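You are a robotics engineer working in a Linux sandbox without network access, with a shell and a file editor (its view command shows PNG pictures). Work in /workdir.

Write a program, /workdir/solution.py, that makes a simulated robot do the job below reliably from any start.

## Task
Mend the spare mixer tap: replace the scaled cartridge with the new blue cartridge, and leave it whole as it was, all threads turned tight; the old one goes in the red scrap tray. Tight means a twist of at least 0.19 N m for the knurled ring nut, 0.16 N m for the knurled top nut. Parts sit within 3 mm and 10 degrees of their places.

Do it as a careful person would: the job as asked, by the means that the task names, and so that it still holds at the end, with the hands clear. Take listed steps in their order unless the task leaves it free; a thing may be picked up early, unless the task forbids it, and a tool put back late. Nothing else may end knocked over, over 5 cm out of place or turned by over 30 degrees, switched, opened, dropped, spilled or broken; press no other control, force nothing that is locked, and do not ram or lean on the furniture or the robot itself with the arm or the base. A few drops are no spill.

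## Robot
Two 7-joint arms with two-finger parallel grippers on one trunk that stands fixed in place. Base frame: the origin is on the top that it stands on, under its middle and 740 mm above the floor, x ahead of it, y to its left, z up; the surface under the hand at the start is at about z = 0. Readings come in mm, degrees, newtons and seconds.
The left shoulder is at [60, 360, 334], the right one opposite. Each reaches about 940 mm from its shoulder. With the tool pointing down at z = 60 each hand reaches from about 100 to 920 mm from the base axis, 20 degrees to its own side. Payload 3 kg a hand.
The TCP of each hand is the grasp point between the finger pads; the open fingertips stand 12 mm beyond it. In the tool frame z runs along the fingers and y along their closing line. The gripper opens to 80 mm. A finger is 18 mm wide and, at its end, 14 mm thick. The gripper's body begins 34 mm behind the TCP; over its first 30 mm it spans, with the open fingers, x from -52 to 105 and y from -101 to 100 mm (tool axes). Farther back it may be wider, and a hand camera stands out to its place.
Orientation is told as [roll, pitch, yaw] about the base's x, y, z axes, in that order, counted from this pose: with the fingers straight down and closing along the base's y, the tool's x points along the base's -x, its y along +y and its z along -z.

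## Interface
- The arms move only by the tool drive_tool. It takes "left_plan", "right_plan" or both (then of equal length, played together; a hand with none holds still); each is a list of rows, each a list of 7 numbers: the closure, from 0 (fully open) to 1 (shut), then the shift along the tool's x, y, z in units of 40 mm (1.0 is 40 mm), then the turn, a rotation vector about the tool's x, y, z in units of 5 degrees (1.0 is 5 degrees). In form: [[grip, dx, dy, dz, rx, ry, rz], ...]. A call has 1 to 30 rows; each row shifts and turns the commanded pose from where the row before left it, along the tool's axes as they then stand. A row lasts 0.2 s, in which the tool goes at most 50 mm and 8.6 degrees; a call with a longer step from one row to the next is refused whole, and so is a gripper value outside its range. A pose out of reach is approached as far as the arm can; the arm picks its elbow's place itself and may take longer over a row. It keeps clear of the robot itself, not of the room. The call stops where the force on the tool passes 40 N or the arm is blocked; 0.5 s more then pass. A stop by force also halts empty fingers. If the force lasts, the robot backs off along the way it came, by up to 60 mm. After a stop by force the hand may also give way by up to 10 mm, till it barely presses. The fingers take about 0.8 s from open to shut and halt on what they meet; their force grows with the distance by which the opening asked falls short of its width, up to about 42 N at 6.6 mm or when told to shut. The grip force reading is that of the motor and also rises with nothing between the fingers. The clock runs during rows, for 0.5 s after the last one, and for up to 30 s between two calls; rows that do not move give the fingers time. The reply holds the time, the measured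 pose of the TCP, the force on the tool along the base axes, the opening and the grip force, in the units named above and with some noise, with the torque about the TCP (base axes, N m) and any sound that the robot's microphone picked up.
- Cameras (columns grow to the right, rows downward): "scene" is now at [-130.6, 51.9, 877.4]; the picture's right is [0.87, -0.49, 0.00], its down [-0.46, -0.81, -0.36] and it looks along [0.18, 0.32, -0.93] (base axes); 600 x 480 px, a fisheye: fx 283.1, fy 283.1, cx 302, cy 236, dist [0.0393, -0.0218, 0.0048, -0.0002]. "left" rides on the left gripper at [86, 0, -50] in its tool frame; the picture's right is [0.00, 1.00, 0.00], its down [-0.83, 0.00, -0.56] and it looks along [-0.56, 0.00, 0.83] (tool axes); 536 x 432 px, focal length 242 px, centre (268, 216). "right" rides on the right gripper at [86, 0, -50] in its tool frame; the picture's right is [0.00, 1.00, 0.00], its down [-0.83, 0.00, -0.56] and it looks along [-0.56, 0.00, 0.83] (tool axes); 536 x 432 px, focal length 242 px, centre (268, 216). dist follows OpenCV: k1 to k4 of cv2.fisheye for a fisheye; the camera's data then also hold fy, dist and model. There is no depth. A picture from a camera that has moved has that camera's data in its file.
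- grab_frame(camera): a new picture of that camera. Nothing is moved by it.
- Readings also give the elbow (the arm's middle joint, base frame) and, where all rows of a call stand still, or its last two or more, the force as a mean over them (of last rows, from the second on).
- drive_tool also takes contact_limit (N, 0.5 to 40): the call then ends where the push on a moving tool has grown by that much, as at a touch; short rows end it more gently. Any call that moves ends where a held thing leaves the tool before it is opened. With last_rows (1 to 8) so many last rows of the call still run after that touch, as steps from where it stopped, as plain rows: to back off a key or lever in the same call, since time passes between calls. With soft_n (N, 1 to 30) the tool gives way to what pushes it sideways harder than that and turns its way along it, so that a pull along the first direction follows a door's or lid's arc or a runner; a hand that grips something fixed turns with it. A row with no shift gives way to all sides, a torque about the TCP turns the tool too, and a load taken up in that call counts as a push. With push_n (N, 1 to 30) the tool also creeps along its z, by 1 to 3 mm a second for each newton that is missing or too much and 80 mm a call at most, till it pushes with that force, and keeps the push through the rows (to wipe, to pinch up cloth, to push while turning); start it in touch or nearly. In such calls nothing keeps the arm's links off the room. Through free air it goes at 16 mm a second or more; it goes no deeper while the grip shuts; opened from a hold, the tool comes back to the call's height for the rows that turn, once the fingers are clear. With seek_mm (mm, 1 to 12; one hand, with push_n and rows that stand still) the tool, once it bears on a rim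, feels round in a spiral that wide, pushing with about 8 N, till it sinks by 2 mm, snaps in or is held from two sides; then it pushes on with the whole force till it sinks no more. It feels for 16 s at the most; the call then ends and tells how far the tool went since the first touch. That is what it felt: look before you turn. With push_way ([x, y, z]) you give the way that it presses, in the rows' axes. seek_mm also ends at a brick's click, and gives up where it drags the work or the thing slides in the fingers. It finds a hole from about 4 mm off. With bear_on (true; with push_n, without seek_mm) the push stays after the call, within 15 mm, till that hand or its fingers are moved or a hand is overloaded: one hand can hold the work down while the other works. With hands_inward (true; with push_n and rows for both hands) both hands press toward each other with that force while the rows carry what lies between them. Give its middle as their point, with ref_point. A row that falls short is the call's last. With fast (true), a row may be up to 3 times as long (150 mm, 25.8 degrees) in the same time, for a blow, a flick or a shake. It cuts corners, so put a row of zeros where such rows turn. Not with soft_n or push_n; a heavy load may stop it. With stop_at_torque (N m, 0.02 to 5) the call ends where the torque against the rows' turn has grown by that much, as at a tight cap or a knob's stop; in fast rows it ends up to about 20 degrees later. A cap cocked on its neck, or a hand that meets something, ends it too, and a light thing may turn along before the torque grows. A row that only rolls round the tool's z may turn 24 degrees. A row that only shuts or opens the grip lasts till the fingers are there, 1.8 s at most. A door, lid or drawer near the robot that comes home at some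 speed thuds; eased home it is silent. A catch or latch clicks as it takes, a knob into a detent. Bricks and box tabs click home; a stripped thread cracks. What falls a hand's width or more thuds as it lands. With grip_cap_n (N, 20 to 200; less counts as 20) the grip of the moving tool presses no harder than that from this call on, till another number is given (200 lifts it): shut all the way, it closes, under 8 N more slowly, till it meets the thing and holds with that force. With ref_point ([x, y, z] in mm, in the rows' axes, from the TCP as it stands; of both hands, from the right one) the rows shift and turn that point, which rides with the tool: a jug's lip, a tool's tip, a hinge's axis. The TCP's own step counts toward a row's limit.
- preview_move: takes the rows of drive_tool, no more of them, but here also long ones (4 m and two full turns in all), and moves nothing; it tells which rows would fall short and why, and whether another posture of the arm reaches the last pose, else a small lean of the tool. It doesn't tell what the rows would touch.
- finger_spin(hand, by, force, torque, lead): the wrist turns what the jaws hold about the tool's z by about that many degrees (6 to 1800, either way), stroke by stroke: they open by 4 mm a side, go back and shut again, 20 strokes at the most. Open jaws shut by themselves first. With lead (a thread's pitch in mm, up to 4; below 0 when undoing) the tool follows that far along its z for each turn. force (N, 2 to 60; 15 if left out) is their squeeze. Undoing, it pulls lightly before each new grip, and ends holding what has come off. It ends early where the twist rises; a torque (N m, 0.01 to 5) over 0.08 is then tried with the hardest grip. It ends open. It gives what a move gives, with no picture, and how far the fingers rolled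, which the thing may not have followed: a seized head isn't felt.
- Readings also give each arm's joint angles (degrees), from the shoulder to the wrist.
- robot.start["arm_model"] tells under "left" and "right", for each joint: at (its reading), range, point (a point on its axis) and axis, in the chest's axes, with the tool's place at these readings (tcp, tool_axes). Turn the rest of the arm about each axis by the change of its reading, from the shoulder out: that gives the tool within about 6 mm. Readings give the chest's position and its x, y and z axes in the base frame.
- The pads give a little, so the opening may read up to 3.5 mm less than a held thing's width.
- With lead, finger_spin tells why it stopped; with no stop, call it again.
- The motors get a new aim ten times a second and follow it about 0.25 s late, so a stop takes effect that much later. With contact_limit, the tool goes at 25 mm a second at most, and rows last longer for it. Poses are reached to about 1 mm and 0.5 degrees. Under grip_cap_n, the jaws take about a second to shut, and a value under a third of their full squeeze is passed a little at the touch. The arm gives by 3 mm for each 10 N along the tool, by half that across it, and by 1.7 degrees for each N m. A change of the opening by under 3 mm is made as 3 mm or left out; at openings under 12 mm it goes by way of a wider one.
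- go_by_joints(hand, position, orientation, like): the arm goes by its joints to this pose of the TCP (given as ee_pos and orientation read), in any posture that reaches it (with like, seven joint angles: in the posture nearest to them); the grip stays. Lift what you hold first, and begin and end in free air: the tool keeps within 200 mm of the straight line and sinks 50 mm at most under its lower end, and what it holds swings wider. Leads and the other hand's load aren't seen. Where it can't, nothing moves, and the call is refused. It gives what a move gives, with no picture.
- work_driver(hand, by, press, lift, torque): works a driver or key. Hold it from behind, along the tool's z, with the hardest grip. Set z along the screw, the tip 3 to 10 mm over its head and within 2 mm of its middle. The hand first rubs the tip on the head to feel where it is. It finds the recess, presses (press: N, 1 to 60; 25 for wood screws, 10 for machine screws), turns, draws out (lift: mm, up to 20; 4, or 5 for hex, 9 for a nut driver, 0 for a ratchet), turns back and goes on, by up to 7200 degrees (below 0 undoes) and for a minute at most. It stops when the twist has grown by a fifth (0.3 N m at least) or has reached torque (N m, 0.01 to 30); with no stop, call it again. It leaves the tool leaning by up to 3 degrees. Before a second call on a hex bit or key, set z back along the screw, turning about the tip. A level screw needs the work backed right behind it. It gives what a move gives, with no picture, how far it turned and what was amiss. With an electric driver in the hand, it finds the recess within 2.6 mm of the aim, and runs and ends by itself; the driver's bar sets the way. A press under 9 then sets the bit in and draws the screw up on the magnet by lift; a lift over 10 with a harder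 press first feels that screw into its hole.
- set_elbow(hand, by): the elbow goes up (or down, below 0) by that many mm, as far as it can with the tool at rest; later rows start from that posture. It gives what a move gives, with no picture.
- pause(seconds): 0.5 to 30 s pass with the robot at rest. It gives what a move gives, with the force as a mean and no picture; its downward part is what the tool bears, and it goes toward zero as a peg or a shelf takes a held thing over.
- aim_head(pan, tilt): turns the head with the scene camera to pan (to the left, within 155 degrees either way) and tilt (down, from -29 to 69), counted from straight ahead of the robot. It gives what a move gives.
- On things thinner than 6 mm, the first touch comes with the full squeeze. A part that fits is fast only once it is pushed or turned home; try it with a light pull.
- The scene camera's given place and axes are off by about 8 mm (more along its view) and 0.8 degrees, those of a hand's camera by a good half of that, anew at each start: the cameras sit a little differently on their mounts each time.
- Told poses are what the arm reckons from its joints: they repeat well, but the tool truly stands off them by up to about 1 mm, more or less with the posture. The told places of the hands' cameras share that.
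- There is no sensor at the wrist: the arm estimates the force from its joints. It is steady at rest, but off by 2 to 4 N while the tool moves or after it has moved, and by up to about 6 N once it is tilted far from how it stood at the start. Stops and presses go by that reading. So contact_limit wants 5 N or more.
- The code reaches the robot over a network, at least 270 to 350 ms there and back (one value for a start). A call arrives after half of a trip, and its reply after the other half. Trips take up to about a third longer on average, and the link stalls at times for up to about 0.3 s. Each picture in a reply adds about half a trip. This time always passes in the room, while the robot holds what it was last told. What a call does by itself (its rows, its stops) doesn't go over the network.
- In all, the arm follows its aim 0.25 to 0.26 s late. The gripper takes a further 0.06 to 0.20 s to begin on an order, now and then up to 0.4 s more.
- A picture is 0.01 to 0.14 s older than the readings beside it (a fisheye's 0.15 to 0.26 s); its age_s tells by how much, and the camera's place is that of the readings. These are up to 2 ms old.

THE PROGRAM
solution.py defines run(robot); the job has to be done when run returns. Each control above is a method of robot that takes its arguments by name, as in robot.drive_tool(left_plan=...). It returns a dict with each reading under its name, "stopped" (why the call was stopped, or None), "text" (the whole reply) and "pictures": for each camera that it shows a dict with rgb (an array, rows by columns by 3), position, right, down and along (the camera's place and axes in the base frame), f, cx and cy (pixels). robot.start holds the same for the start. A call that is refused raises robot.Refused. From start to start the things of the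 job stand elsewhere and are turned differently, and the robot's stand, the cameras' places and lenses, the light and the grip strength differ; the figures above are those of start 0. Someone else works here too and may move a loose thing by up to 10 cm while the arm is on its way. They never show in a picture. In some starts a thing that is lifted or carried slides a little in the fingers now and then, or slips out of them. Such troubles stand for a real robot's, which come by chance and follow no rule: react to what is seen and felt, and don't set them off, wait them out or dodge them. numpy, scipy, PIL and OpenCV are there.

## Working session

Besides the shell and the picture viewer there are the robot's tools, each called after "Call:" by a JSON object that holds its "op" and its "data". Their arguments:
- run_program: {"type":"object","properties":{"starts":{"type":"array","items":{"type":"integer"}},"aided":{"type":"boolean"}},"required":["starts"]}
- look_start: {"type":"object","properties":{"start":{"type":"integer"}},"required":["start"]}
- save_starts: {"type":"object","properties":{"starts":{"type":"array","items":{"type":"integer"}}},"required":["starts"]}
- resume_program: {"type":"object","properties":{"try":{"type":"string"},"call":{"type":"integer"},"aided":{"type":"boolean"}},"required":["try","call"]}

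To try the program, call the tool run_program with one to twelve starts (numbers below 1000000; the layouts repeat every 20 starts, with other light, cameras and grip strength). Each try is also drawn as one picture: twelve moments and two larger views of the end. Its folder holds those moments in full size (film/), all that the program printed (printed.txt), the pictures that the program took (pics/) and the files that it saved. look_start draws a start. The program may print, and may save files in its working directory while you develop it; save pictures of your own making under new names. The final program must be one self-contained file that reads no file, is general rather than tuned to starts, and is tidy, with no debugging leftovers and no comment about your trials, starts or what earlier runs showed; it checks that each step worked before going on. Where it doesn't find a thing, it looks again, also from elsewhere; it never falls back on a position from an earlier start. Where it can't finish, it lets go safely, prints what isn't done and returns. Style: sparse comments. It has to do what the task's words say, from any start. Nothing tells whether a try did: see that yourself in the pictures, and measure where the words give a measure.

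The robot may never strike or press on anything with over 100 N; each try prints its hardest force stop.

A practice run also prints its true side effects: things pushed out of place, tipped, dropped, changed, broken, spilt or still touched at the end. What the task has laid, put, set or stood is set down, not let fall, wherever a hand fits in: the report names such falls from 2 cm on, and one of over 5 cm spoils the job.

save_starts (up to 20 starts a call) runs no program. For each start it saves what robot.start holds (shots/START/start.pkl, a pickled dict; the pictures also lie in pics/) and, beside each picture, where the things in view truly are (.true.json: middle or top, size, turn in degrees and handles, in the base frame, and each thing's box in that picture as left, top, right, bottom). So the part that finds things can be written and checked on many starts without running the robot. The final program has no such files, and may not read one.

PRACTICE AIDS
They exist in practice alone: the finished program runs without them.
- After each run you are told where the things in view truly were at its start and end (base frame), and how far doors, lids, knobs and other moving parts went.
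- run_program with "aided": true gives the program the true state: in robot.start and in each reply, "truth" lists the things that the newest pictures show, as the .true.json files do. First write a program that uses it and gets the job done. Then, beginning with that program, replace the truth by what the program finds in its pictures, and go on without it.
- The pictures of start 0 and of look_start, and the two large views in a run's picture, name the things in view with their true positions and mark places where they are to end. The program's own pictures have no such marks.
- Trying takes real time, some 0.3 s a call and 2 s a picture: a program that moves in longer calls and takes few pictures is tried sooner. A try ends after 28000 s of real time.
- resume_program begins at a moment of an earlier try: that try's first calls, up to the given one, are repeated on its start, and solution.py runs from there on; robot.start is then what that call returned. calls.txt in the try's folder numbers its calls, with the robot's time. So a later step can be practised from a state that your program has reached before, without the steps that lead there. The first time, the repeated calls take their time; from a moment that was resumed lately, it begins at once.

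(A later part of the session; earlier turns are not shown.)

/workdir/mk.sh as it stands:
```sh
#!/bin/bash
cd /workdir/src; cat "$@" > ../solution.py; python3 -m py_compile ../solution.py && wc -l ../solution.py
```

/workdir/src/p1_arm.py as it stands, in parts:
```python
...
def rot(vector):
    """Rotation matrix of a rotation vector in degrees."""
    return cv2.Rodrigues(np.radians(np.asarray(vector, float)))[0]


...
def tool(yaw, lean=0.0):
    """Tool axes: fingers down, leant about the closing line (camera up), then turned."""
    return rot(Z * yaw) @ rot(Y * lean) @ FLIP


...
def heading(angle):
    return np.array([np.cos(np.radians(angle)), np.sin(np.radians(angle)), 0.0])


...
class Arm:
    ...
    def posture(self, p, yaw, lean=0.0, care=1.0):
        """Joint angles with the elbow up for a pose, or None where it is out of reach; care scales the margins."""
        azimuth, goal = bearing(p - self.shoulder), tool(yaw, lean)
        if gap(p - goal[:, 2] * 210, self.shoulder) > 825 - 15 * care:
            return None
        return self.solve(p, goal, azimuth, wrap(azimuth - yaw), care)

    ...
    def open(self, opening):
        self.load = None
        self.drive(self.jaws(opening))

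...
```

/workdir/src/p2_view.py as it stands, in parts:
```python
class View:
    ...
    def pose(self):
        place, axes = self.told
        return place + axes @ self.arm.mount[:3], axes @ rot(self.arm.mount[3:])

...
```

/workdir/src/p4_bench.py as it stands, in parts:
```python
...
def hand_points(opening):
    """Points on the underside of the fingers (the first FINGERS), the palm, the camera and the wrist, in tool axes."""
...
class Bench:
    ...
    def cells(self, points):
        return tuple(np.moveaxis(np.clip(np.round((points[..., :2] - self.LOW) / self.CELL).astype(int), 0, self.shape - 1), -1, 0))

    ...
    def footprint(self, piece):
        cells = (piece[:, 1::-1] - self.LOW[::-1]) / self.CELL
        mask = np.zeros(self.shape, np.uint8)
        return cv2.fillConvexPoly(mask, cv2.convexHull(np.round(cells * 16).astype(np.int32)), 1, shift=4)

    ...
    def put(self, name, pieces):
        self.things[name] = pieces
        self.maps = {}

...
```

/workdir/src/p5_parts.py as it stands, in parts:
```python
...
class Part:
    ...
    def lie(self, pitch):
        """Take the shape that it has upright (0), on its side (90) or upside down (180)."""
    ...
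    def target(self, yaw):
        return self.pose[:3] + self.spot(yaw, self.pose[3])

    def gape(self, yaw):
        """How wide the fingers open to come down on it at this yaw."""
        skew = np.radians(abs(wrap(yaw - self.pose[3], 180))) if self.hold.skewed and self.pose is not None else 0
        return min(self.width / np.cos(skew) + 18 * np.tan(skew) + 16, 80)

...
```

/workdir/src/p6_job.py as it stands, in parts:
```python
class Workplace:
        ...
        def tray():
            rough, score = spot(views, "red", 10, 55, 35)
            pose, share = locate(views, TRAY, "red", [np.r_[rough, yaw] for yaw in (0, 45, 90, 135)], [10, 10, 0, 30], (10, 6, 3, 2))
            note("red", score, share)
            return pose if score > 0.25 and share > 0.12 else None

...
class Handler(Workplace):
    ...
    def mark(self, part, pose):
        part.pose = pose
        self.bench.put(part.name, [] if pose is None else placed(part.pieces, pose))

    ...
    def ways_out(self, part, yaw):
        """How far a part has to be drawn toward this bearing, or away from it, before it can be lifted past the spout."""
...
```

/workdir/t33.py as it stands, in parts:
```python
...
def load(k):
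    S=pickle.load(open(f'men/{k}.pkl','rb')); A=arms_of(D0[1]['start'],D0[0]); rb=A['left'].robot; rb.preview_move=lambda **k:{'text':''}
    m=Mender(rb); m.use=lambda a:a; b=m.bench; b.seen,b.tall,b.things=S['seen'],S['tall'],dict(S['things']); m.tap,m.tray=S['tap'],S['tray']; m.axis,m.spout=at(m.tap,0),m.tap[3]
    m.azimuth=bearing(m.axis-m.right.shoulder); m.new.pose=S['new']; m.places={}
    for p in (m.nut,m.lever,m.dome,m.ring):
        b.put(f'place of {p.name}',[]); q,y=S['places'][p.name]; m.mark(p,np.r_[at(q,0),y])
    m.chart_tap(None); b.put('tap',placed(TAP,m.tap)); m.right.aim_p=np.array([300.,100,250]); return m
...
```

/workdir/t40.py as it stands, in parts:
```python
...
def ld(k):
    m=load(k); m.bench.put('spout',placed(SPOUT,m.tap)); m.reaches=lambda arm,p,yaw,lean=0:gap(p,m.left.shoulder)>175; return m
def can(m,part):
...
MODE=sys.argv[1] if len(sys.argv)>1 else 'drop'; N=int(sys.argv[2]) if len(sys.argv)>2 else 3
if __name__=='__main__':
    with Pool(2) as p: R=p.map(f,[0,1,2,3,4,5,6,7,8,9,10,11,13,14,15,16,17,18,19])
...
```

```bash
cd /workdir; cat > t41.py <<'E'
from t40 import *
R=pickle.load(open('cov_drop.pkl','rb'))
def g(k):
    m=ld(k); out=[]
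    r=next(r for r in R if r['nut'][0][3]==k)
    for key,part,pitch in (('nut',m.nut,180),('dome',m.dome,0),('ring',m.ring,0),('lever',m.lever,0),('old90',m.old,90)):
        home=part.pose; part.lie(pitch)
        for x in r[key]:
            if x[0]: continue
            m.mark(part,np.r_[m.axis+x[4]@rot(Z*m.spout).T,x[5]+m.spout]); why=[]
            for tag,names in (('tray',['tray']),('own',[p.name for p in (m.nut,m.lever,m.dome,m.ring,m.new) if p is not part]),('spout',['spout'])):
                keep={n:m.bench.things[n] for n in names}
                for n in names: m.bench.put(n,[])
                if can(m,part): why.append(tag)
                for n in names: m.bench.put(n,keep[n])
            fp=m.free_place; m.free_place=lambda *a:1
            if can(m,part): why.append('place')
            m.free_place=fp
            gp=part.gape; part.gape=lambda y:gp(y)-8
            if can(m,part): why.append('gape')
            del part.gape
            s=m.bench.seen; m.bench.seen=s*0; m.bench.maps={}
            if can(m,part): why.append('seen')
            m.bench.seen=s; m.bench.maps={}
            out.append((key,f"{'C' if x[1] else ''}L{k}:{x[4].astype(int).tolist()}".replace(' ','')+'='+'/'.join(why)))
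        part.lie(0); m.mark(part,home)
    return out
if __name__=='__main__':
    with Pool(2) as p: O=sum(p.map(g,[0,1,2,3,4,5,6,7,8,9,10,11,13,14,15,16,17,18,19]),[])
    for key in ('nut','dome','ring','lever','old90'): print(key,' '.join(o[1] for o in O if o[0]==key))
E
time OMP_NUM_THREADS=1 python3 t41.py
```

```text
nut CL2:[40,-2,17]=spout CL5:[52,22,17]=spout L5:[65,-91,0]=own/spout L5:[56,-26,17]=spout/gape L6:[30,36,17]=own/spout L11:[40,-31,17]=spout/gape CL13:[62,-5,17]=spout L17:[108,80,0]=own/spout
dome CL1:[120,4,0]= CL1:[149,-28,0]=tray CL6:[68,25,17]=own/spout L7:[-49,85,0]= CL8:[131,-32,0]=tray/spout/gape/seen CL9:[131,-19,0]=tray/gape CL11:[71,-3,17]=spout L13:[-67,139,0]= L15:[41,-39,17]=own/spout CL19:[47,-31,17]=spout
ring CL0:[123,14,0]= CL1:[147,28,0]= L1:[137,-49,0]=tray/own/spout/seen L2:[-55,98,0]= L2:[-73,97,0]= CL3:[62,23,17]=spout CL4:[65,5,17]= CL4:[56,3,17]= CL5:[50,-30,17]=tray/own/spout/place/gape/seen L5:[64,-89,0]=own/spout/gape L6:[101,55,0]=own/spout L7:[-62,95,0]= CL8:[135,19,0]= CL8:[148,-13,0]=tray CL9:[109,-10,0]= CL9:[144,-27,0]=tray CL9:[142,-6,0]= CL11:[64,9,17]= L13:[-39,90,0]= L13:[-31,90,0]= CL14:[154,14,0]=tray L14:[103,-36,0]=spout CL15:[70,-13,17]= CL15:[62,-33,17]=own/spout L16:[91,97,0]=tray/spout CL16:[63,19,17]= CL17:[63,3,17]= L18:[42,-108,0]=tray/own/spout/place/gape/seen
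lever L0:[149,-37,0]=own/spout/seen CL1:[57,21,17]=own CL1:[48,13,17]=spout CL2:[66,13,17]= CL5:[58,-4,17]=own L7:[-106,110,0]= L7:[-145,158,0]= L7:[-50,112,0]=own/spout/place/seen CL8:[46,-30,17]= L9:[81,75,0]=spout CL9:[40,31,17]= L13:[67,29,17]=
old90 L0:[49,54,17]=spout CL1:[114,-65,0]=own/spout/gape/seen CL1:[126,20,0]= L1:[359,112,0]= CL2:[48,43,17]=spout CL3:[105,-5,0]= CL3:[124,37,0]=own L3:[239,95,0]= L4:[209,88,4]= CL4:[124,-31,0]=own/spout L5:[138,-38,0]=own/spout CL5:[147,-21,0]=tray/spout L7:[102,101,0]= L8:[230,91,0]= CL9:[133,3,0]= L9:[284,81,0]= CL9:[112,11,0]= L10:[113,92,0]= L10:[204,13,4]= CL10:[103,17,0]= CL11:[130,32,0]=spout CL11:[118,-2,0]= L13:[91,-50,0]=spout CL13:[145,-12,0]=tray L13:[119,35,0]=spout CL14:[121,54,0]=own L15:[138,75,0]=own/spout/gape CL15:[135,4,0]= L15:[46,-36,17]=spout CL16:[139,24,0]= CL16:[119,10,0]=spout CL16:[88,55,0]=spout L17:[91,-51,0]=spout CL17:[135,32,0]= CL18:[148,10,4]=spout CL19:[132,-20,0]=
real	4m6.241s
user	7m46.432s
sys	0m1.338s
```

```bash
cd /workdir; cat > t42.py <<'E'
from t40 import *
def diag(k,loc,name='ring',pitch=0,yaw0=0):
    m=ld(k); part=getattr(m,name); part.lie(pitch); m.mark(part,np.r_[m.axis+np.array(loc)@rot(Z*m.spout).T,m.spout+yaw0]); b=m.bench
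    print('L',k,loc,'spout',round(m.spout),'tray',((m.tray[:3]-m.axis)@rot(Z*m.spout)).round(),{p.name:((p.pose[:3]-m.axis)@rot(Z*m.spout))[:2].round().tolist() for p in (m.nut,m.lever,m.dome,m.ring,m.new) if p is not part})
    part.hold=part.holds[pitch][1]
    for t in (60,75,82.5,90,97.5,105,120,-75,-90,-105):
        yaw=m.spout+t; W=m.ways_out(part,yaw); s=f'  t{t} ways{[int(w) for w in W]} '
        for lean in (30,48):
            hand=hand_points(part.gape(yaw))@tool(yaw,lean).T+part.target(yaw); bad=set()
            for back in [0]+W[:1]:
              H=hand+heading(yaw)*back
              for n,pieces in list(b.things.items())+[('seen',None)]:
                if n==part.name: continue
                h=b.seen-10 if pieces is None else np.max([b.footprint(q)*q[:,2].max() for q in pieces]+[b.seen*0],0); u=h[b.cells(H)]
                hit=(u>0)&(H[:,2]-u<=1)
                if n=='spout' and not back: hit&=~((np.arange(len(H))<30)&(H[:,2]<41))
                if hit.any(): bad.add(n[:6]+('F' if hit[:30].any() else 'P')+('b' if back else ''))
            s+=f" l{lean}:{','.join(sorted(bad))} ik{''.join(a.side[0] for a in m.arms if a.posture(part.target(yaw),yaw,lean) is not None)} z{hand[30:,2].min():.0f}"
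        print(s)
diag(0,[123,14,0]); diag(8,[135,19,0]); diag(1,[147,28,0]); diag(1,[120,4,0],'dome')
E
python3 t42.py
```

```text
L 0 [123, 14, 0] spout 90 tray [145. 141.   0.] {'top nut': [55.0, 92.0], 'lever': [175.0, 42.0], 'dome': [115.0, -128.0], 'new cartridge': [182.0, -77.0]}
  t60 ways[]  l30:leverF,spoutP ikr z25 l48:[ 59.9P,leverF,trayP ikr z4
  t75 ways[-60, -80]  l30:leverF,leverFb,spoutFb,spoutP,tapFb iklr z25 l48:leverF,leverFb,spoutFb,tapF,tapFb,trayP iklr z4
  t82.5 ways[30, -55, -75]  l30:leverF,leverFb,tapF,trayP iklr z25 l48:leverF,leverFb,tapF,trayP,trayPb iklr z4
  t90 ways[30]  l30:leverF,leverFb,tapF,trayPb iklr z25 l48:leverF,leverFb,tapF,trayP,trayPb iklr z4
  t97.5 ways[30]  l30:leverF,leverFb,spoutP,tapF,tapFb,trayP iklr z25 l48:leverF,leverFb,seenPb,tapF,tapFb,trayP,trayPb iklr z4
  t105 ways[30]  l30:leverF,leverFb,spoutP,tapF,tapFb iklr z25 l48:leverF,leverFb,seenP,seenPb,spoutP,tapF,tapFb,trayP,trayPb iklr z4
  t120 ways[30]  l30:leverF,spoutFb,spoutP,tapF,tapFb,trayFb iklr z25 l48:leverF,seenP,seenPb,spoutFb,spoutP,tapF,tapFb,top nuPb,trayFb,trayP iklr z4
  t-75 ways[-30]  l30:leverF,leverFb,spoutFb,spoutP,tapFb iklr z25 l48:leverF,leverFb,new caP,spoutFb,spoutP,tapF,tapFb iklr z4
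  t-90 ways[-30]  l30:leverF,leverFb,spoutP,spoutPb,tapF,tapFb iklr z25 l48:leverF,leverFb,spoutP,spoutPb,tapF,tapFb iklr z4
  t-105 ways[60, 80]  l30:domePb,leverF,leverFb,new caFb,new caP,spoutP,tapF,tapFb iklr z25 l48:domePb,leverF,leverFb,new caP,new caPb,seenPb,spoutP,tapF,tapFb iklr z4
L 8 [135, 19, 0] spout 90 tray [237.   1.   0.] {'top nut': [135.0, 82.0], 'lever': [75.0, 132.0], 'dome': [245.0, -88.0], 'new cartridge': [133.0, 128.0]}
  t60 ways[25]  l30:[ 60.1P,[ 60.1Pb,new caPb,trayF,trayFb ikr z25 l48:[ 60.1P,[ 60.1Pb,new caPb,trayFb,trayP ikr z4
  t75 ways[25, -65, -85]  l30:[ 60.1P,[ 60.1Pb,new caPb,trayF,trayFb ikr z25 l48:[ 60.1P,[ 60.1Pb,new caP,new caPb,top nuP,trayF,trayFb ikr z4
  t82.5 ways[25, -60, -80]  l30:new caPb,trayF,trayFb iklr z25 l48:[ 60.1Pb,new caP,new caPb,top nuP,trayF,trayFb iklr z4
  t90 ways[25, -60, -80]  l30:new caPb,trayF,trayFb iklr z25 l48:new caP,new caPb,top nuP,trayF,trayFb iklr z4
  t97.5 ways[25, -60, -80]  l30:new caPb,spoutP,trayF iklr z25 l48:new caP,new caPb,top nuP,trayF iklr z4
  t105 ways[25, -65, -85]  l30:new caPb,spoutP,tapFb,trayF iklr z25 l48:new caP,new caPb,spoutP,tapFb,top nuP,trayF iklr z4
  t120 ways[25]  l30:new caPb,spoutFb,spoutP,tapFb,tapP,trayF iklr z25 l48:new caP,new caPb,seenPb,spoutFb,spoutP,tapFb,tapP,trayF iklr z4
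  t-75 ways[65, 85, -25]  l30:seenPb,spoutP,trayF,trayFb iklr z25 l48:domePb,seenP,seenPb,spoutP,trayF,trayFb iklr z4
  t-90 ways[60, 80, -25]  l30:seenPb,spoutP,trayF,trayFb iklr z25 l48:domePb,seenP,seenPb,spoutP,trayF,trayFb iklr z4
  t-105 ways[65, 85, -25]  l30:seenPb,spoutP,tapFb,tapP,trayF iklr z25 l48:seenP,seenPb,spoutP,tapFb,tapP,trayF iklr z4
L 1 [147, 28, 0] spout 90 tray [237.   1.   0.] {'top nut': [165.0, -78.0], 'lever': [54.0, 132.0], 'dome': [155.0, 82.0], 'new cartridge': [118.0, 127.0]}
  t60 ways[-80]  l30:[ 59.9P,domeP,new caP,spoutFb,tapFb,trayF ikr z25 l48:[ 59.9P,domeP,new caP,spoutFb,tapFb,trayF,trayPb ikr z4
  t75 ways[-70, -90]  l30:[ 59.9P,domeP,spoutFb,trayF,trayFb ikr z25 l48:[ 59.9P,domeP,spoutFb,trayF,trayFb ikr z4
  t82.5 ways[-70]  l30:domeP,spoutFb,trayF,trayFb ikr z25 l48:[ 59.9P,domeP,new caP,spoutFb,trayF,trayFb ikr z4
  t90 ways[-70]  l30:domeP,spoutPb,trayF,trayFb iklr z25 l48:domeP,new caP,spoutFb,trayF,trayFb ikr z4
  t97.5 ways[]  l30:domeP,trayF iklr z25 l48:domeP,new caP,trayF iklr z4
  t105 ways[]  l30:domeP,spoutP,trayF iklr z25 l48:domeP,new caP,trayF iklr z4
  t120 ways[]  l30:spoutP,trayF iklr z25 l48:domeP,new caP,spoutP,trayF iklr z4
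  t-75 ways[]  l30:spoutP,trayF iklr z25 l48:seenP,spoutP,trayF iklr z4
  t-90 ways[70]  l30:seenPb,spoutP,trayF,trayFb iklr z25 l48:seenP,seenPb,spoutP,trayF,trayFb iklr z4
  t-105 ways[70, 90]  l30:seenPb,spoutP,tapFb,trayF iklr z25 l48:seenP,seenPb,spoutP,tapFb,top nuFb,trayF iklr z4
L 1 [120, 4, 0] spout 90 tray [237.   1.   0.] {'top nut': [165.0, -78.0], 'lever': [54.0, 132.0], 'ring nut': [265.0, -87.0], 'new cartridge': [118.0, 127.0]}
  t60 ways[45, 65]  l30:[ 59.9Pb,new caPb,spoutP,tapF,trayFb ikr z33 l48:[ 59.9P,[ 59.9Pb,new caPb,spoutP,trayFb ikr z11
  t75 ways[40, 60, -50, -70]  l30:new caPb,spoutP,tapF,trayFb ikr z33 l48:[ 59.9P,[ 59.9Pb,new caPb,spoutP,tapF,trayFb ikr z11
  t82.5 ways[40, 60, -50, -70]  l30:new caPb,spoutP,tapF iklr z33 l48:new caPb,tapF ikr z11
  t90 ways[40, 60, -50, -70]  l30:new caPb,spoutF,tapF,tapFb iklr z33 l48:new caPb,tapF,tapFb iklr z11
  t97.5 ways[40, 60, -50]  l30:new caPb,spoutF,tapF,tapFb iklr z33 l48:new caPb,spoutF,tapF,tapFb iklr z11
  t105 ways[40, 60, -50]  l30:new caPb,spoutF,tapF,tapFb iklr z33 l48:new caPb,spoutF,tapF,tapFb iklr z11
  t120 ways[]  l30:spoutP,tapF iklr z33 l48:spoutF,tapF iklr z11
  t-75 ways[50, -40, -60]  l30:spoutP,tapF,trayFb iklr z33 l48:seenP,seenPb,spoutP,tapF,trayFb iklr z11
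  t-90 ways[50, 70, -40, -60]  l30:spoutF,tapF,tapFb iklr z33 l48:seenP,seenPb,spoutF,tapF,tapFb iklr z11
  t-105 ways[50, 70, -40, -60]  l30:seenPb,spoutF,tapF,tapFb iklr z33 l48:seenP,seenPb,spoutF,tapF,tapFb iklr z11
```

```bash
cd /workdir && cat b.sh && wc -l src/*.py && ls
```

```text
#!/bin/bash
cd /workdir; ./mk.sh $(cd src; ls p[0-9]*.py) "$@"
     8 src/dev0.py
    38 src/dev1.py
    39 src/dev2.py
   287 src/p1_arm.py
    97 src/p2_view.py
   271 src/p3_find.py
   124 src/p4_bench.py
   108 src/p5_parts.py
  1021 src/p6_job.py
    38 src/x1.py
    38 src/x10.py
    32 src/x11.py
    25 src/x2.py
     9 src/x3.py
    10 src/x4.py
    51 src/x5.py
    42 src/x6.py
    34 src/x7.py
    35 src/x8.py
    38 src/x9.py
  2345 total
__pycache__
b.sh
ba.py
base.py
cov.pkl
cov_drop.pkl
drops.py
e1.py
e10.py
e11.py
e2.py
e3.py
e4.py
e5.py
e6.py
e7.py
e8.py
e9.py
ed.py
geo.npy
hm.py
jl.py
lg.py
men
mk.sh
mont.py
mounts.pkl
nts.py
off.py
old
pics
runs
shots
show.sh
sim.py
solution.py
src
start0
t1.py
t10.py
t11.py
t12.py
t13.py
t14.py
t15.py
t16.py
t17.py
t18.py
t19.py
t2.py
t20.py
t21.py
t22.py
t23.py
t24.py
t25.py
t26.py
t27.py
t28.py
t29.py
t3.py
t30.py
t31.py
t32.py
t33.py
t34.py
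t35.py
t36.py
t37.py
t38.py
t39.py
t4.py
t40.py
t41.py
t42.py
t5.py
t6.py
t7.py
t8.py
t9.py
tab.py
v
```

```bash
cd /workdir && cat src/p1_arm.py src/p2_view.py
```

```text
"""Mend the mixer tap: take it apart, swap the cartridge, and screw it together again."""
from collections import namedtuple
from contextlib import suppress
from functools import partial
from itertools import islice, product

import cv2
import numpy as np
from scipy import ndimage
from scipy.signal import fftconvolve
from scipy.spatial import cKDTree
from scipy.spatial.transform import Rotation

X, Y, Z = np.eye(3)
FLIP = np.diag([-1.0, 1.0, -1.0])


class Failed(Exception):
    """A step that could not be done."""


class Dropped(Failed):
    """The held part has left the fingers."""


def rot(vector):
    """Rotation matrix of a rotation vector in degrees."""
    return cv2.Rodrigues(np.radians(np.asarray(vector, float)))[0]


def rotvec(matrix):
    return Rotation.from_matrix(matrix).as_rotvec(degrees=True)


def tool(yaw, lean=0.0):
    """Tool axes: fingers down, leant about the closing line (camera up), then turned."""
    return rot(Z * yaw) @ rot(Y * lean) @ FLIP


def wrap(angle, period=360.0):
    return (angle + period / 2) % period - period / 2


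def bearing(vector):
    return float(np.degrees(np.arctan2(vector[1], vector[0])))


def heading(angle):
    return np.array([np.cos(np.radians(angle)), np.sin(np.radians(angle)), 0.0])


def unit(vector):
    return vector / np.linalg.norm(vector, axis=-1, keepdims=True)


def at(point, z):
    return np.array([point[0], point[1], z], float)


def gap(a, b):
    return float(np.hypot(a[0] - b[0], a[1] - b[1]))


class Arm:
    """One arm: its readings, its commanded pose, its kinematics and its plain moves."""

    def __init__(self, robot, side):
        self.robot, self.side = robot, side
        model = robot.start["arm_model"][side]
        self.chest = np.array(robot.start["chest position"], float)
        self.model = {key: np.array(model[key], float) for key in ("at", "range", "point", "axis", "tcp", "tool_axes")}
        self.shoulder = self.chest + self.model["point"][0]
        self.sense = np.sign(self.model["axis"][0][2])
        self.read(robot.start)
        self.sync()
        self.closure = 0.0
        self.mount = np.zeros(6)
        self.pair = [self]
        self.load = None

    def read(self, reply):
        def get(name):
            return np.array(reply[f"{self.side}_{name}"], float)
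        self.reply = reply
        self.p = get("ee_pos")
        self.R = Rotation.from_euler("xyz", get("orientation"), degrees=True).as_matrix() @ FLIP
        self.force, self.torque, self.q = get("wrist_force"), get("torque"), get("joint angles")
        self.opening = float(get("opening"))
        return reply

    def sync(self):
        self.aim_p, self.aim_R = self.p.copy(), self.R.copy()

    @property
    def yaw(self):
        return bearing(self.aim_R[:, 1]) - 90

    @property
    def lean(self):
        return float(np.degrees(np.arcsin(np.clip(self.aim_R[2, 0], -1, 1))))

    def chain(self, q):
        R, t, axes, points = np.eye(3), self.chest, [], []
        for axis, point, angle in zip(self.model["axis"], self.model["point"], q - self.model["at"]):
            axes.append(R @ axis)
            points.append(R @ point + t)
            step = rot(axis * angle)
            R, t = R @ step, t + R @ (point - step @ point)
        return R @ self.model["tcp"] + t, R @ self.model["tool_axes"].T, np.array(axes), np.array(points)

    def outline(self):
        """Points along the arm from its foot to its forearm."""
        joints = self.chain(self.q)[3]
        ends = [at(self.shoulder, 40), joints[1], joints[2], joints[3], joints[4]]
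        return np.concatenate([np.linspace(a, b, 8) for a, b in zip(ends, ends[1:])])

    def forearm(self, p, R):
        """Points under the bulging end of the forearm, with the tool at one place or at each of many."""
        side = unit(np.cross(unit((p - self.shoulder) * [1, 1, 0]) - Z, R[:, 2]))
        ahead = np.cross(R[:, 2], side)
        middle = p - R[:, 2] * 210 - ahead * 88
        points = [middle + side * y + ahead * x - Z * z for y in (-70, -20, 30, 80, 130) for x, z in ((-50, 35), (0, 58), (50, 35))]
        return np.stack(points + [middle + side * y + ahead * 130 - Z * 45 for y in (-50, 0, 80)], -2)

    def cramped(self, p):
        """How much the arm lacks of easy room by the mast and the other shoulder, with the tool at one place or at each of many."""
        toward = unit((p - self.shoulder) * [1, 1, 0])
        beside = np.cross(Z, toward)
        mast = (130 - np.abs(beside @ self.shoulder)) * (toward @ self.shoulder < 0)
        shoulder = 90 - np.linalg.norm((p - toward * 88 + beside * 130 - self.shoulder * [1, -1, 1])[..., :2], axis=-1)
        return np.maximum(np.maximum(mast, 3 * shoulder), 0)

    def posture(self, p, yaw, lean=0.0, care=1.0):
        """Joint angles with the elbow up for a pose, or None where it is out of reach; care scales the margins."""
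        azimuth, goal = bearing(p - self.shoulder), tool(yaw, lean)
        if gap(p - goal[:, 2] * 210, self.shoulder) > 825 - 15 * care:
            return None
        return self.solve(p, goal, azimuth, wrap(azimuth - yaw), care)

    def solve(self, p, goal, azimuth, twist, care):
        q = np.array([azimuth * self.sense, 15, 0, 110, 0, 55, twist * self.sense])
        free = [0, 1, 3, 4, 5, 6]
        for _ in range(30):
            tcp, R, axes, points = self.chain(q)
            error = np.r_[(p - tcp) / 300, cv2.Rodrigues(goal @ R.T)[0].ravel()]
            if np.abs(error).max() < 2e-3:
                low, high = self.model["range"].T
                q[6] = wrap(q[6] - (low[6] + high[6]) / 2) + (low[6] + high[6]) / 2
                room = np.minimum(q - low, high - q) - care * np.array([6, 4, 0, 1.5, 6, 6, 20])
                return q if room.min() > 0 and q[3] > 25 + 10 * care else None
            J = np.c_[np.cross(axes, tcp - points) / 300, axes][free].T
            q[free] += np.clip(np.degrees(np.linalg.solve(J.T @ J + 1e-4 * np.eye(6), J.T @ error)), -25, 25)
        return None

    def check_load(self):
        if self.load and self.opening < self.load.width / 2:
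            self.load.pose, self.load.fallen, self.load = np.r_[at(self.p, 0), 0], True, None
            raise Dropped("a part slipped out of the fingers")

    def drive(self, rows, **options):
        """Play rows; false where the robot stopped on the way."""
        for first in range(0, len(rows), 30):
            batch = [[float(v) for v in row] for row in rows[first:first + 30]]
            self.read(self.robot.drive_tool(**{f"{self.side}_plan": batch}, **options))
            for row in batch:
                self.aim_p = self.aim_p + self.aim_R @ row[1:4] * 40
                self.aim_R = self.aim_R @ rot(np.array(row[4:]) * 5)
            if self.reply["stopped"] or "push_n" in options or np.linalg.norm(self.aim_p - self.p) > 8:
                self.sync()
            self.check_load()
            if self.reply["stopped"]:
                return False
        return True

    def rows(self, poses, step=45.0):
        """Rows that lead from the commanded pose through the given ones."""
        p, R, rows = self.aim_p, self.aim_R, []
        for goal_p, goal_R in poses:
            turn, shift = rotvec(R.T @ goal_R), goal_p - p
            only_roll = np.linalg.norm(shift) < 1e-3 and np.abs(turn[:2]).max() < 0.05
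            if only_roll:
                turn[:2] = shift[:] = 0
            count = int(np.ceil(max(np.linalg.norm(shift) / step, np.linalg.norm(turn) / (23 if only_roll else 8.2)) - 1e-4))
            for i in range(count):
                rows.append([self.closure, *((R @ rot(turn * i / count)).T @ shift / count / 40), *(turn / count / 5)])
            p, R = goal_p, goal_R
        return rows

    def move(self, p, yaw=None, lean=None, step=45.0, **options):
        R = tool(self.yaw if yaw is None else yaw, self.lean if lean is None else lean)
        return self.drive(self.rows([(np.array(p, float), R)], step), **options)

    def settle(self, p, R, first=()):
        """Go to a pose in free air, by the rows first where given, and work off what the arm lacks of it."""
        for _ in range(3):
            self.drive((first or self.rows([(p, R)])) + self.still(3))
            if np.linalg.norm(self.p - p) < 0.6 and np.linalg.norm(rotvec(self.R.T @ R)) < 0.6:
                break
            self.sync()
            first = ()

    def roll(self, angle, advance=0.0, step=23.0):
        """Rows that turn the tool about its own axis and follow a thread."""
        count = int(abs(angle) / step) + 1
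        return [[self.closure, 0, 0, advance / count / 40, 0, 0, angle / count / 5]] * count

    def feel(self, p, step=1.5, limit=6.0):
        """Go gently toward p; true where something was touched on the way."""
        return not self.move(p, step=step, contact_limit=limit)

    def thrust(self, way, step=45.0, **options):
        """Go so far along the fingers; false where the robot stopped on the way."""
        return self.drive(self.rows([(self.aim_p + self.aim_R[:, 2] * way, self.aim_R)], step), **options)

    def push(self, rows, force, **options):
        """Play rows while pressing straight down."""
        return self.drive(rows, push_n=force, push_way=(self.aim_R.T @ -Z).tolist(), **options)

    def still(self, count=1):
        return [[self.closure, 0, 0, 0, 0, 0, 0]] * count

    def jaws(self, opening):
        """The row that opens or shuts the fingers."""
        self.closure = float(np.clip(1 - opening / 80, 0, 1))
        return self.still()

    def open(self, opening):
        self.load = None
        self.drive(self.jaws(opening))

    def can(self, poses):
        """Whether the robot expects to get through these poses, clear of itself."""
        p, R, rows = self.aim_p, self.aim_R, []
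        for goal_p, goal_R in poses[:-2][::len(poses) // 26 + 1] + poses[-2:]:
            rows.append([self.closure, *map(float, R.T @ (goal_p - p) / 40), *map(float, rotvec(R.T @ goal_R) / 5)])
            p, R = goal_p, goal_R
        return "fall short" not in self.robot.preview_move(**{f"{self.side}_plan": rows})["text"]

    def take_posture(self, q):
        p, R = self.chain(np.array(q, float))[:2]
        angles = Rotation.from_matrix(R @ FLIP).as_euler("xyz", degrees=True)
        self.read(self.robot.go_by_joints(hand=self.side, position=p.tolist(), orientation=angles.tolist(),
                                          like=[float(v) for v in q]))
        self.sync()
        self.check_load()

    def route(self, p, yaw, lean, turn_at=None):
        """Poses round the shoulder to a goal; the wrist turns at that share of the way, or else all along it."""
        q = self.posture(p, yaw, lean, 0.25)
        if q is None:
            raise Failed("a pose is out of reach")
        first, last = (np.array([bearing(end - self.shoulder), gap(end, self.shoulder), end[2]]) for end in (self.aim_p, p))
        sweep, tip = last[0] - first[0], lean - self.lean
        turn = (self.q[6] - q[6]) * self.sense
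        turn += wrap(yaw - self.yaw - sweep - turn)
        count = int(max(gap(self.aim_p, p), abs(np.radians(sweep)) * last[1]) / 40) + 1
        if turn_at is None:
            shares = [(way, way) for way in np.linspace(0, 1, max(count, int(np.hypot(turn + sweep, tip) / 8) + 1) + 1)]
        else:
            ways, split = np.linspace(0, 1, count + 1), round(turn_at * count)
            turns = np.linspace(0, 1, int(np.hypot(turn, tip) / (22 if abs(lean) + abs(tip) < 1 else 8)) + 2)
            shares = [(way, 0) for way in ways[:split]] + [(ways[split], t) for t in turns] + [(way, 1) for way in ways[split + 1:]]
        poses = []
        for way, turned in shares:
            azimuth, radius, z = first + (last - first) * way
            poses.append((at(self.shoulder + heading(azimuth) * radius, z),
                          tool(self.yaw + sweep * way + turn * turned, self.lean + tip * turned)))
        return poses

    def follow(self, poses):
        """Go through poses, slowly where the elbow has to give way to the robot itself."""
        step = 20 if self.cramped(self.p) or self.cramped(poses[-1][0]) else 49
        return self.drive(self.rows(poses, step)) and np.linalg.norm(self.p - poses[-1][0]) < 4

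    def retrace(self, poses):
        """Go back along the poses that the arm has just followed part of the way."""
        off = [np.linalg.norm(p - self.p) + np.linalg.norm(rotvec(self.R.T @ R)) for p, R in poses]
        self.follow(poses[:max(int(np.argmin(off)), 1)][::-1])

    def swing(self, p, yaw, lean, height):
        """Go to a pose, all the way at this height at least."""
        poses = min(self.route(p, yaw, lean), self.route(p, yaw, lean, 0), key=len)
        return self.follow([(at(q, max(q[2], height)), R) for q, R in poses] + [(p, tool(yaw, lean))])

    def look(self):
        self.drive(self.still())
        return View(self.robot.grab_frame(camera=self.side)["pictures"][self.side], self)


class View:
    """A hand camera's picture, with the camera's place as told and the arm that holds its correction."""

    PLACE, AXES = np.array([86.2, 0.0, -50.9]), rot(Y * -34) @ rot(Z * 90)

    def __init__(self, picture, arm):
        self.arm, self.opening = arm, arm.opening
        self.rgb = np.asarray(picture["rgb"])
        axes = np.array([picture["right"], picture["down"], picture["along"]], float).T
        self.told = np.array(picture["position"], float), Rotation.from_matrix(axes).as_matrix()
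        self.f, self.centre = picture["f"], np.array([picture["cx"], picture["cy"]]) - 0.5
        self.tool = self.told[1] @ self.AXES.T
        self.tcp = self.told[0] - self.tool @ self.PLACE
        self.log = np.log(cv2.GaussianBlur(self.rgb.astype(np.float32), (0, 0), 0.7) + 10)
        self.size = np.array(self.rgb.shape[1::-1])
        self.cache = {}
        self.body = np.concatenate([a.outline() for a in arm.pair])

    @property
    def pose(self):
        place, axes = self.told
        return place + axes @ self.arm.mount[:3], axes @ rot(self.arm.mount[3:])

    def project(self, points):
        place, axes = self.pose
        local = (np.asarray(points, float) - place) @ axes
        return self.centre + self.f * local[..., :2] / np.maximum(local[..., 2:], 1e-3)

    def rays(self, pixels):
        flat = (np.asarray(pixels, float) - self.centre) / self.f
        return np.concatenate([flat, np.ones_like(flat[..., :1])], -1) @ self.pose[1].T

    def on_level(self, pixels, z):
        place, rays = self.pose[0], self.rays(pixels)
        return place + rays * ((z - place[2]) / np.minimum(rays[..., 2:], -1e-3))

    def sample(self, image, pixels, outside=0.0):
        pixels = np.asarray(pixels, np.float32)
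        flat = np.clip(pixels.reshape(-1, 2), -9, 9999)
        count = len(flat)
        grid = np.resize(flat, (count // 1000 + 1, 1000, 2))
        values = cv2.remap(image.astype(np.float32, copy=False), grid, None, cv2.INTER_LINEAR, borderValue=(outside,) * 3)
        return values.reshape(-1, *image.shape[2:])[:count].reshape(*pixels.shape[:-1], *image.shape[2:])

    @property
    def clear(self):
        """Pixels that the fingers do not hide."""
        if "clear" not in self.cache:
            mask = np.ones(self.rgb.shape[:2], np.uint8)
            for side in (-1, 1):
                corners = [[x, side * (self.opening / 2 + y), z] for x in (-12, 12)
                           for y, z in ((-3, 15), (16, 15), (-3, -14), (30, -22), (2, -45), (44, -45))]
                outline = cv2.convexHull(self.project(self.tcp + corners @ self.tool.T).astype(np.int32))
                cv2.fillConvexPoly(mask, outline, 0)
            self.cache["clear"] = mask > 0
        return self.cache["clear"]

    @property
    def ground(self):
        """Where each pixel's ray meets the level of the bench."""
        return self.on_level(np.indices(self.size).T, 0.0)

    @property
    def smooth(self):
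        if "smooth" not in self.cache:
            soft = cv2.GaussianBlur(self.log, (0, 0), 1.0)
            slope = np.hypot(cv2.Sobel(soft, cv2.CV_32F, 1, 0), cv2.Sobel(soft, cv2.CV_32F, 0, 1)).mean(2) / 8
            self.cache["smooth"] = slope < max(0.011, 3.2 * np.percentile(slope, 25))
        return self.cache["smooth"]

    @property
    def tint(self):
        """Log colours with the bench's grey taken as neutral."""
        if "tint" not in self.cache:
            plain = self.log[self.smooth & self.clear]
            plain = plain[np.ptp(plain, axis=1) < max(0.35, np.percentile(np.ptp(plain, axis=1), 20))]
            self.cache["tint"] = self.log - np.median(plain, axis=0)
        return self.cache["tint"]

    @property
    def bare(self):
        """Pixels that show the bare bench: large, smooth and grey."""
        if "bare" not in self.cache:
            ground = self.ground
            mask = self.smooth & self.clear & (np.ptp(self.tint, axis=2) < 0.2) & (np.abs(self.tint.mean(2)) < 0.6)
            mask &= (ground[..., :2] > Bench.LOW - 50).all(2) & (ground[..., :2] < Bench.HIGH + 50).all(2)
            mask = mask.astype(np.uint8)
            depth = (self.body - self.pose[0]) @ self.pose[1][:, 2]
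            for pixel, distance in zip(self.project(self.body), depth):
                if distance > 120 and np.abs(pixel).max() < 2000:
                    cv2.circle(mask, pixel.astype(int), int(75 * self.f / distance), 0, -1)
            mask = cv2.morphologyEx(mask, cv2.MORPH_OPEN, np.ones((3, 3), np.uint8))
            _, labels, stats, _ = cv2.connectedComponentsWithStats(mask, connectivity=4)
            self.cache["bare"] = (stats[:, 4] > 7000)[labels] & (mask > 0)
        return self.cache["bare"]
```

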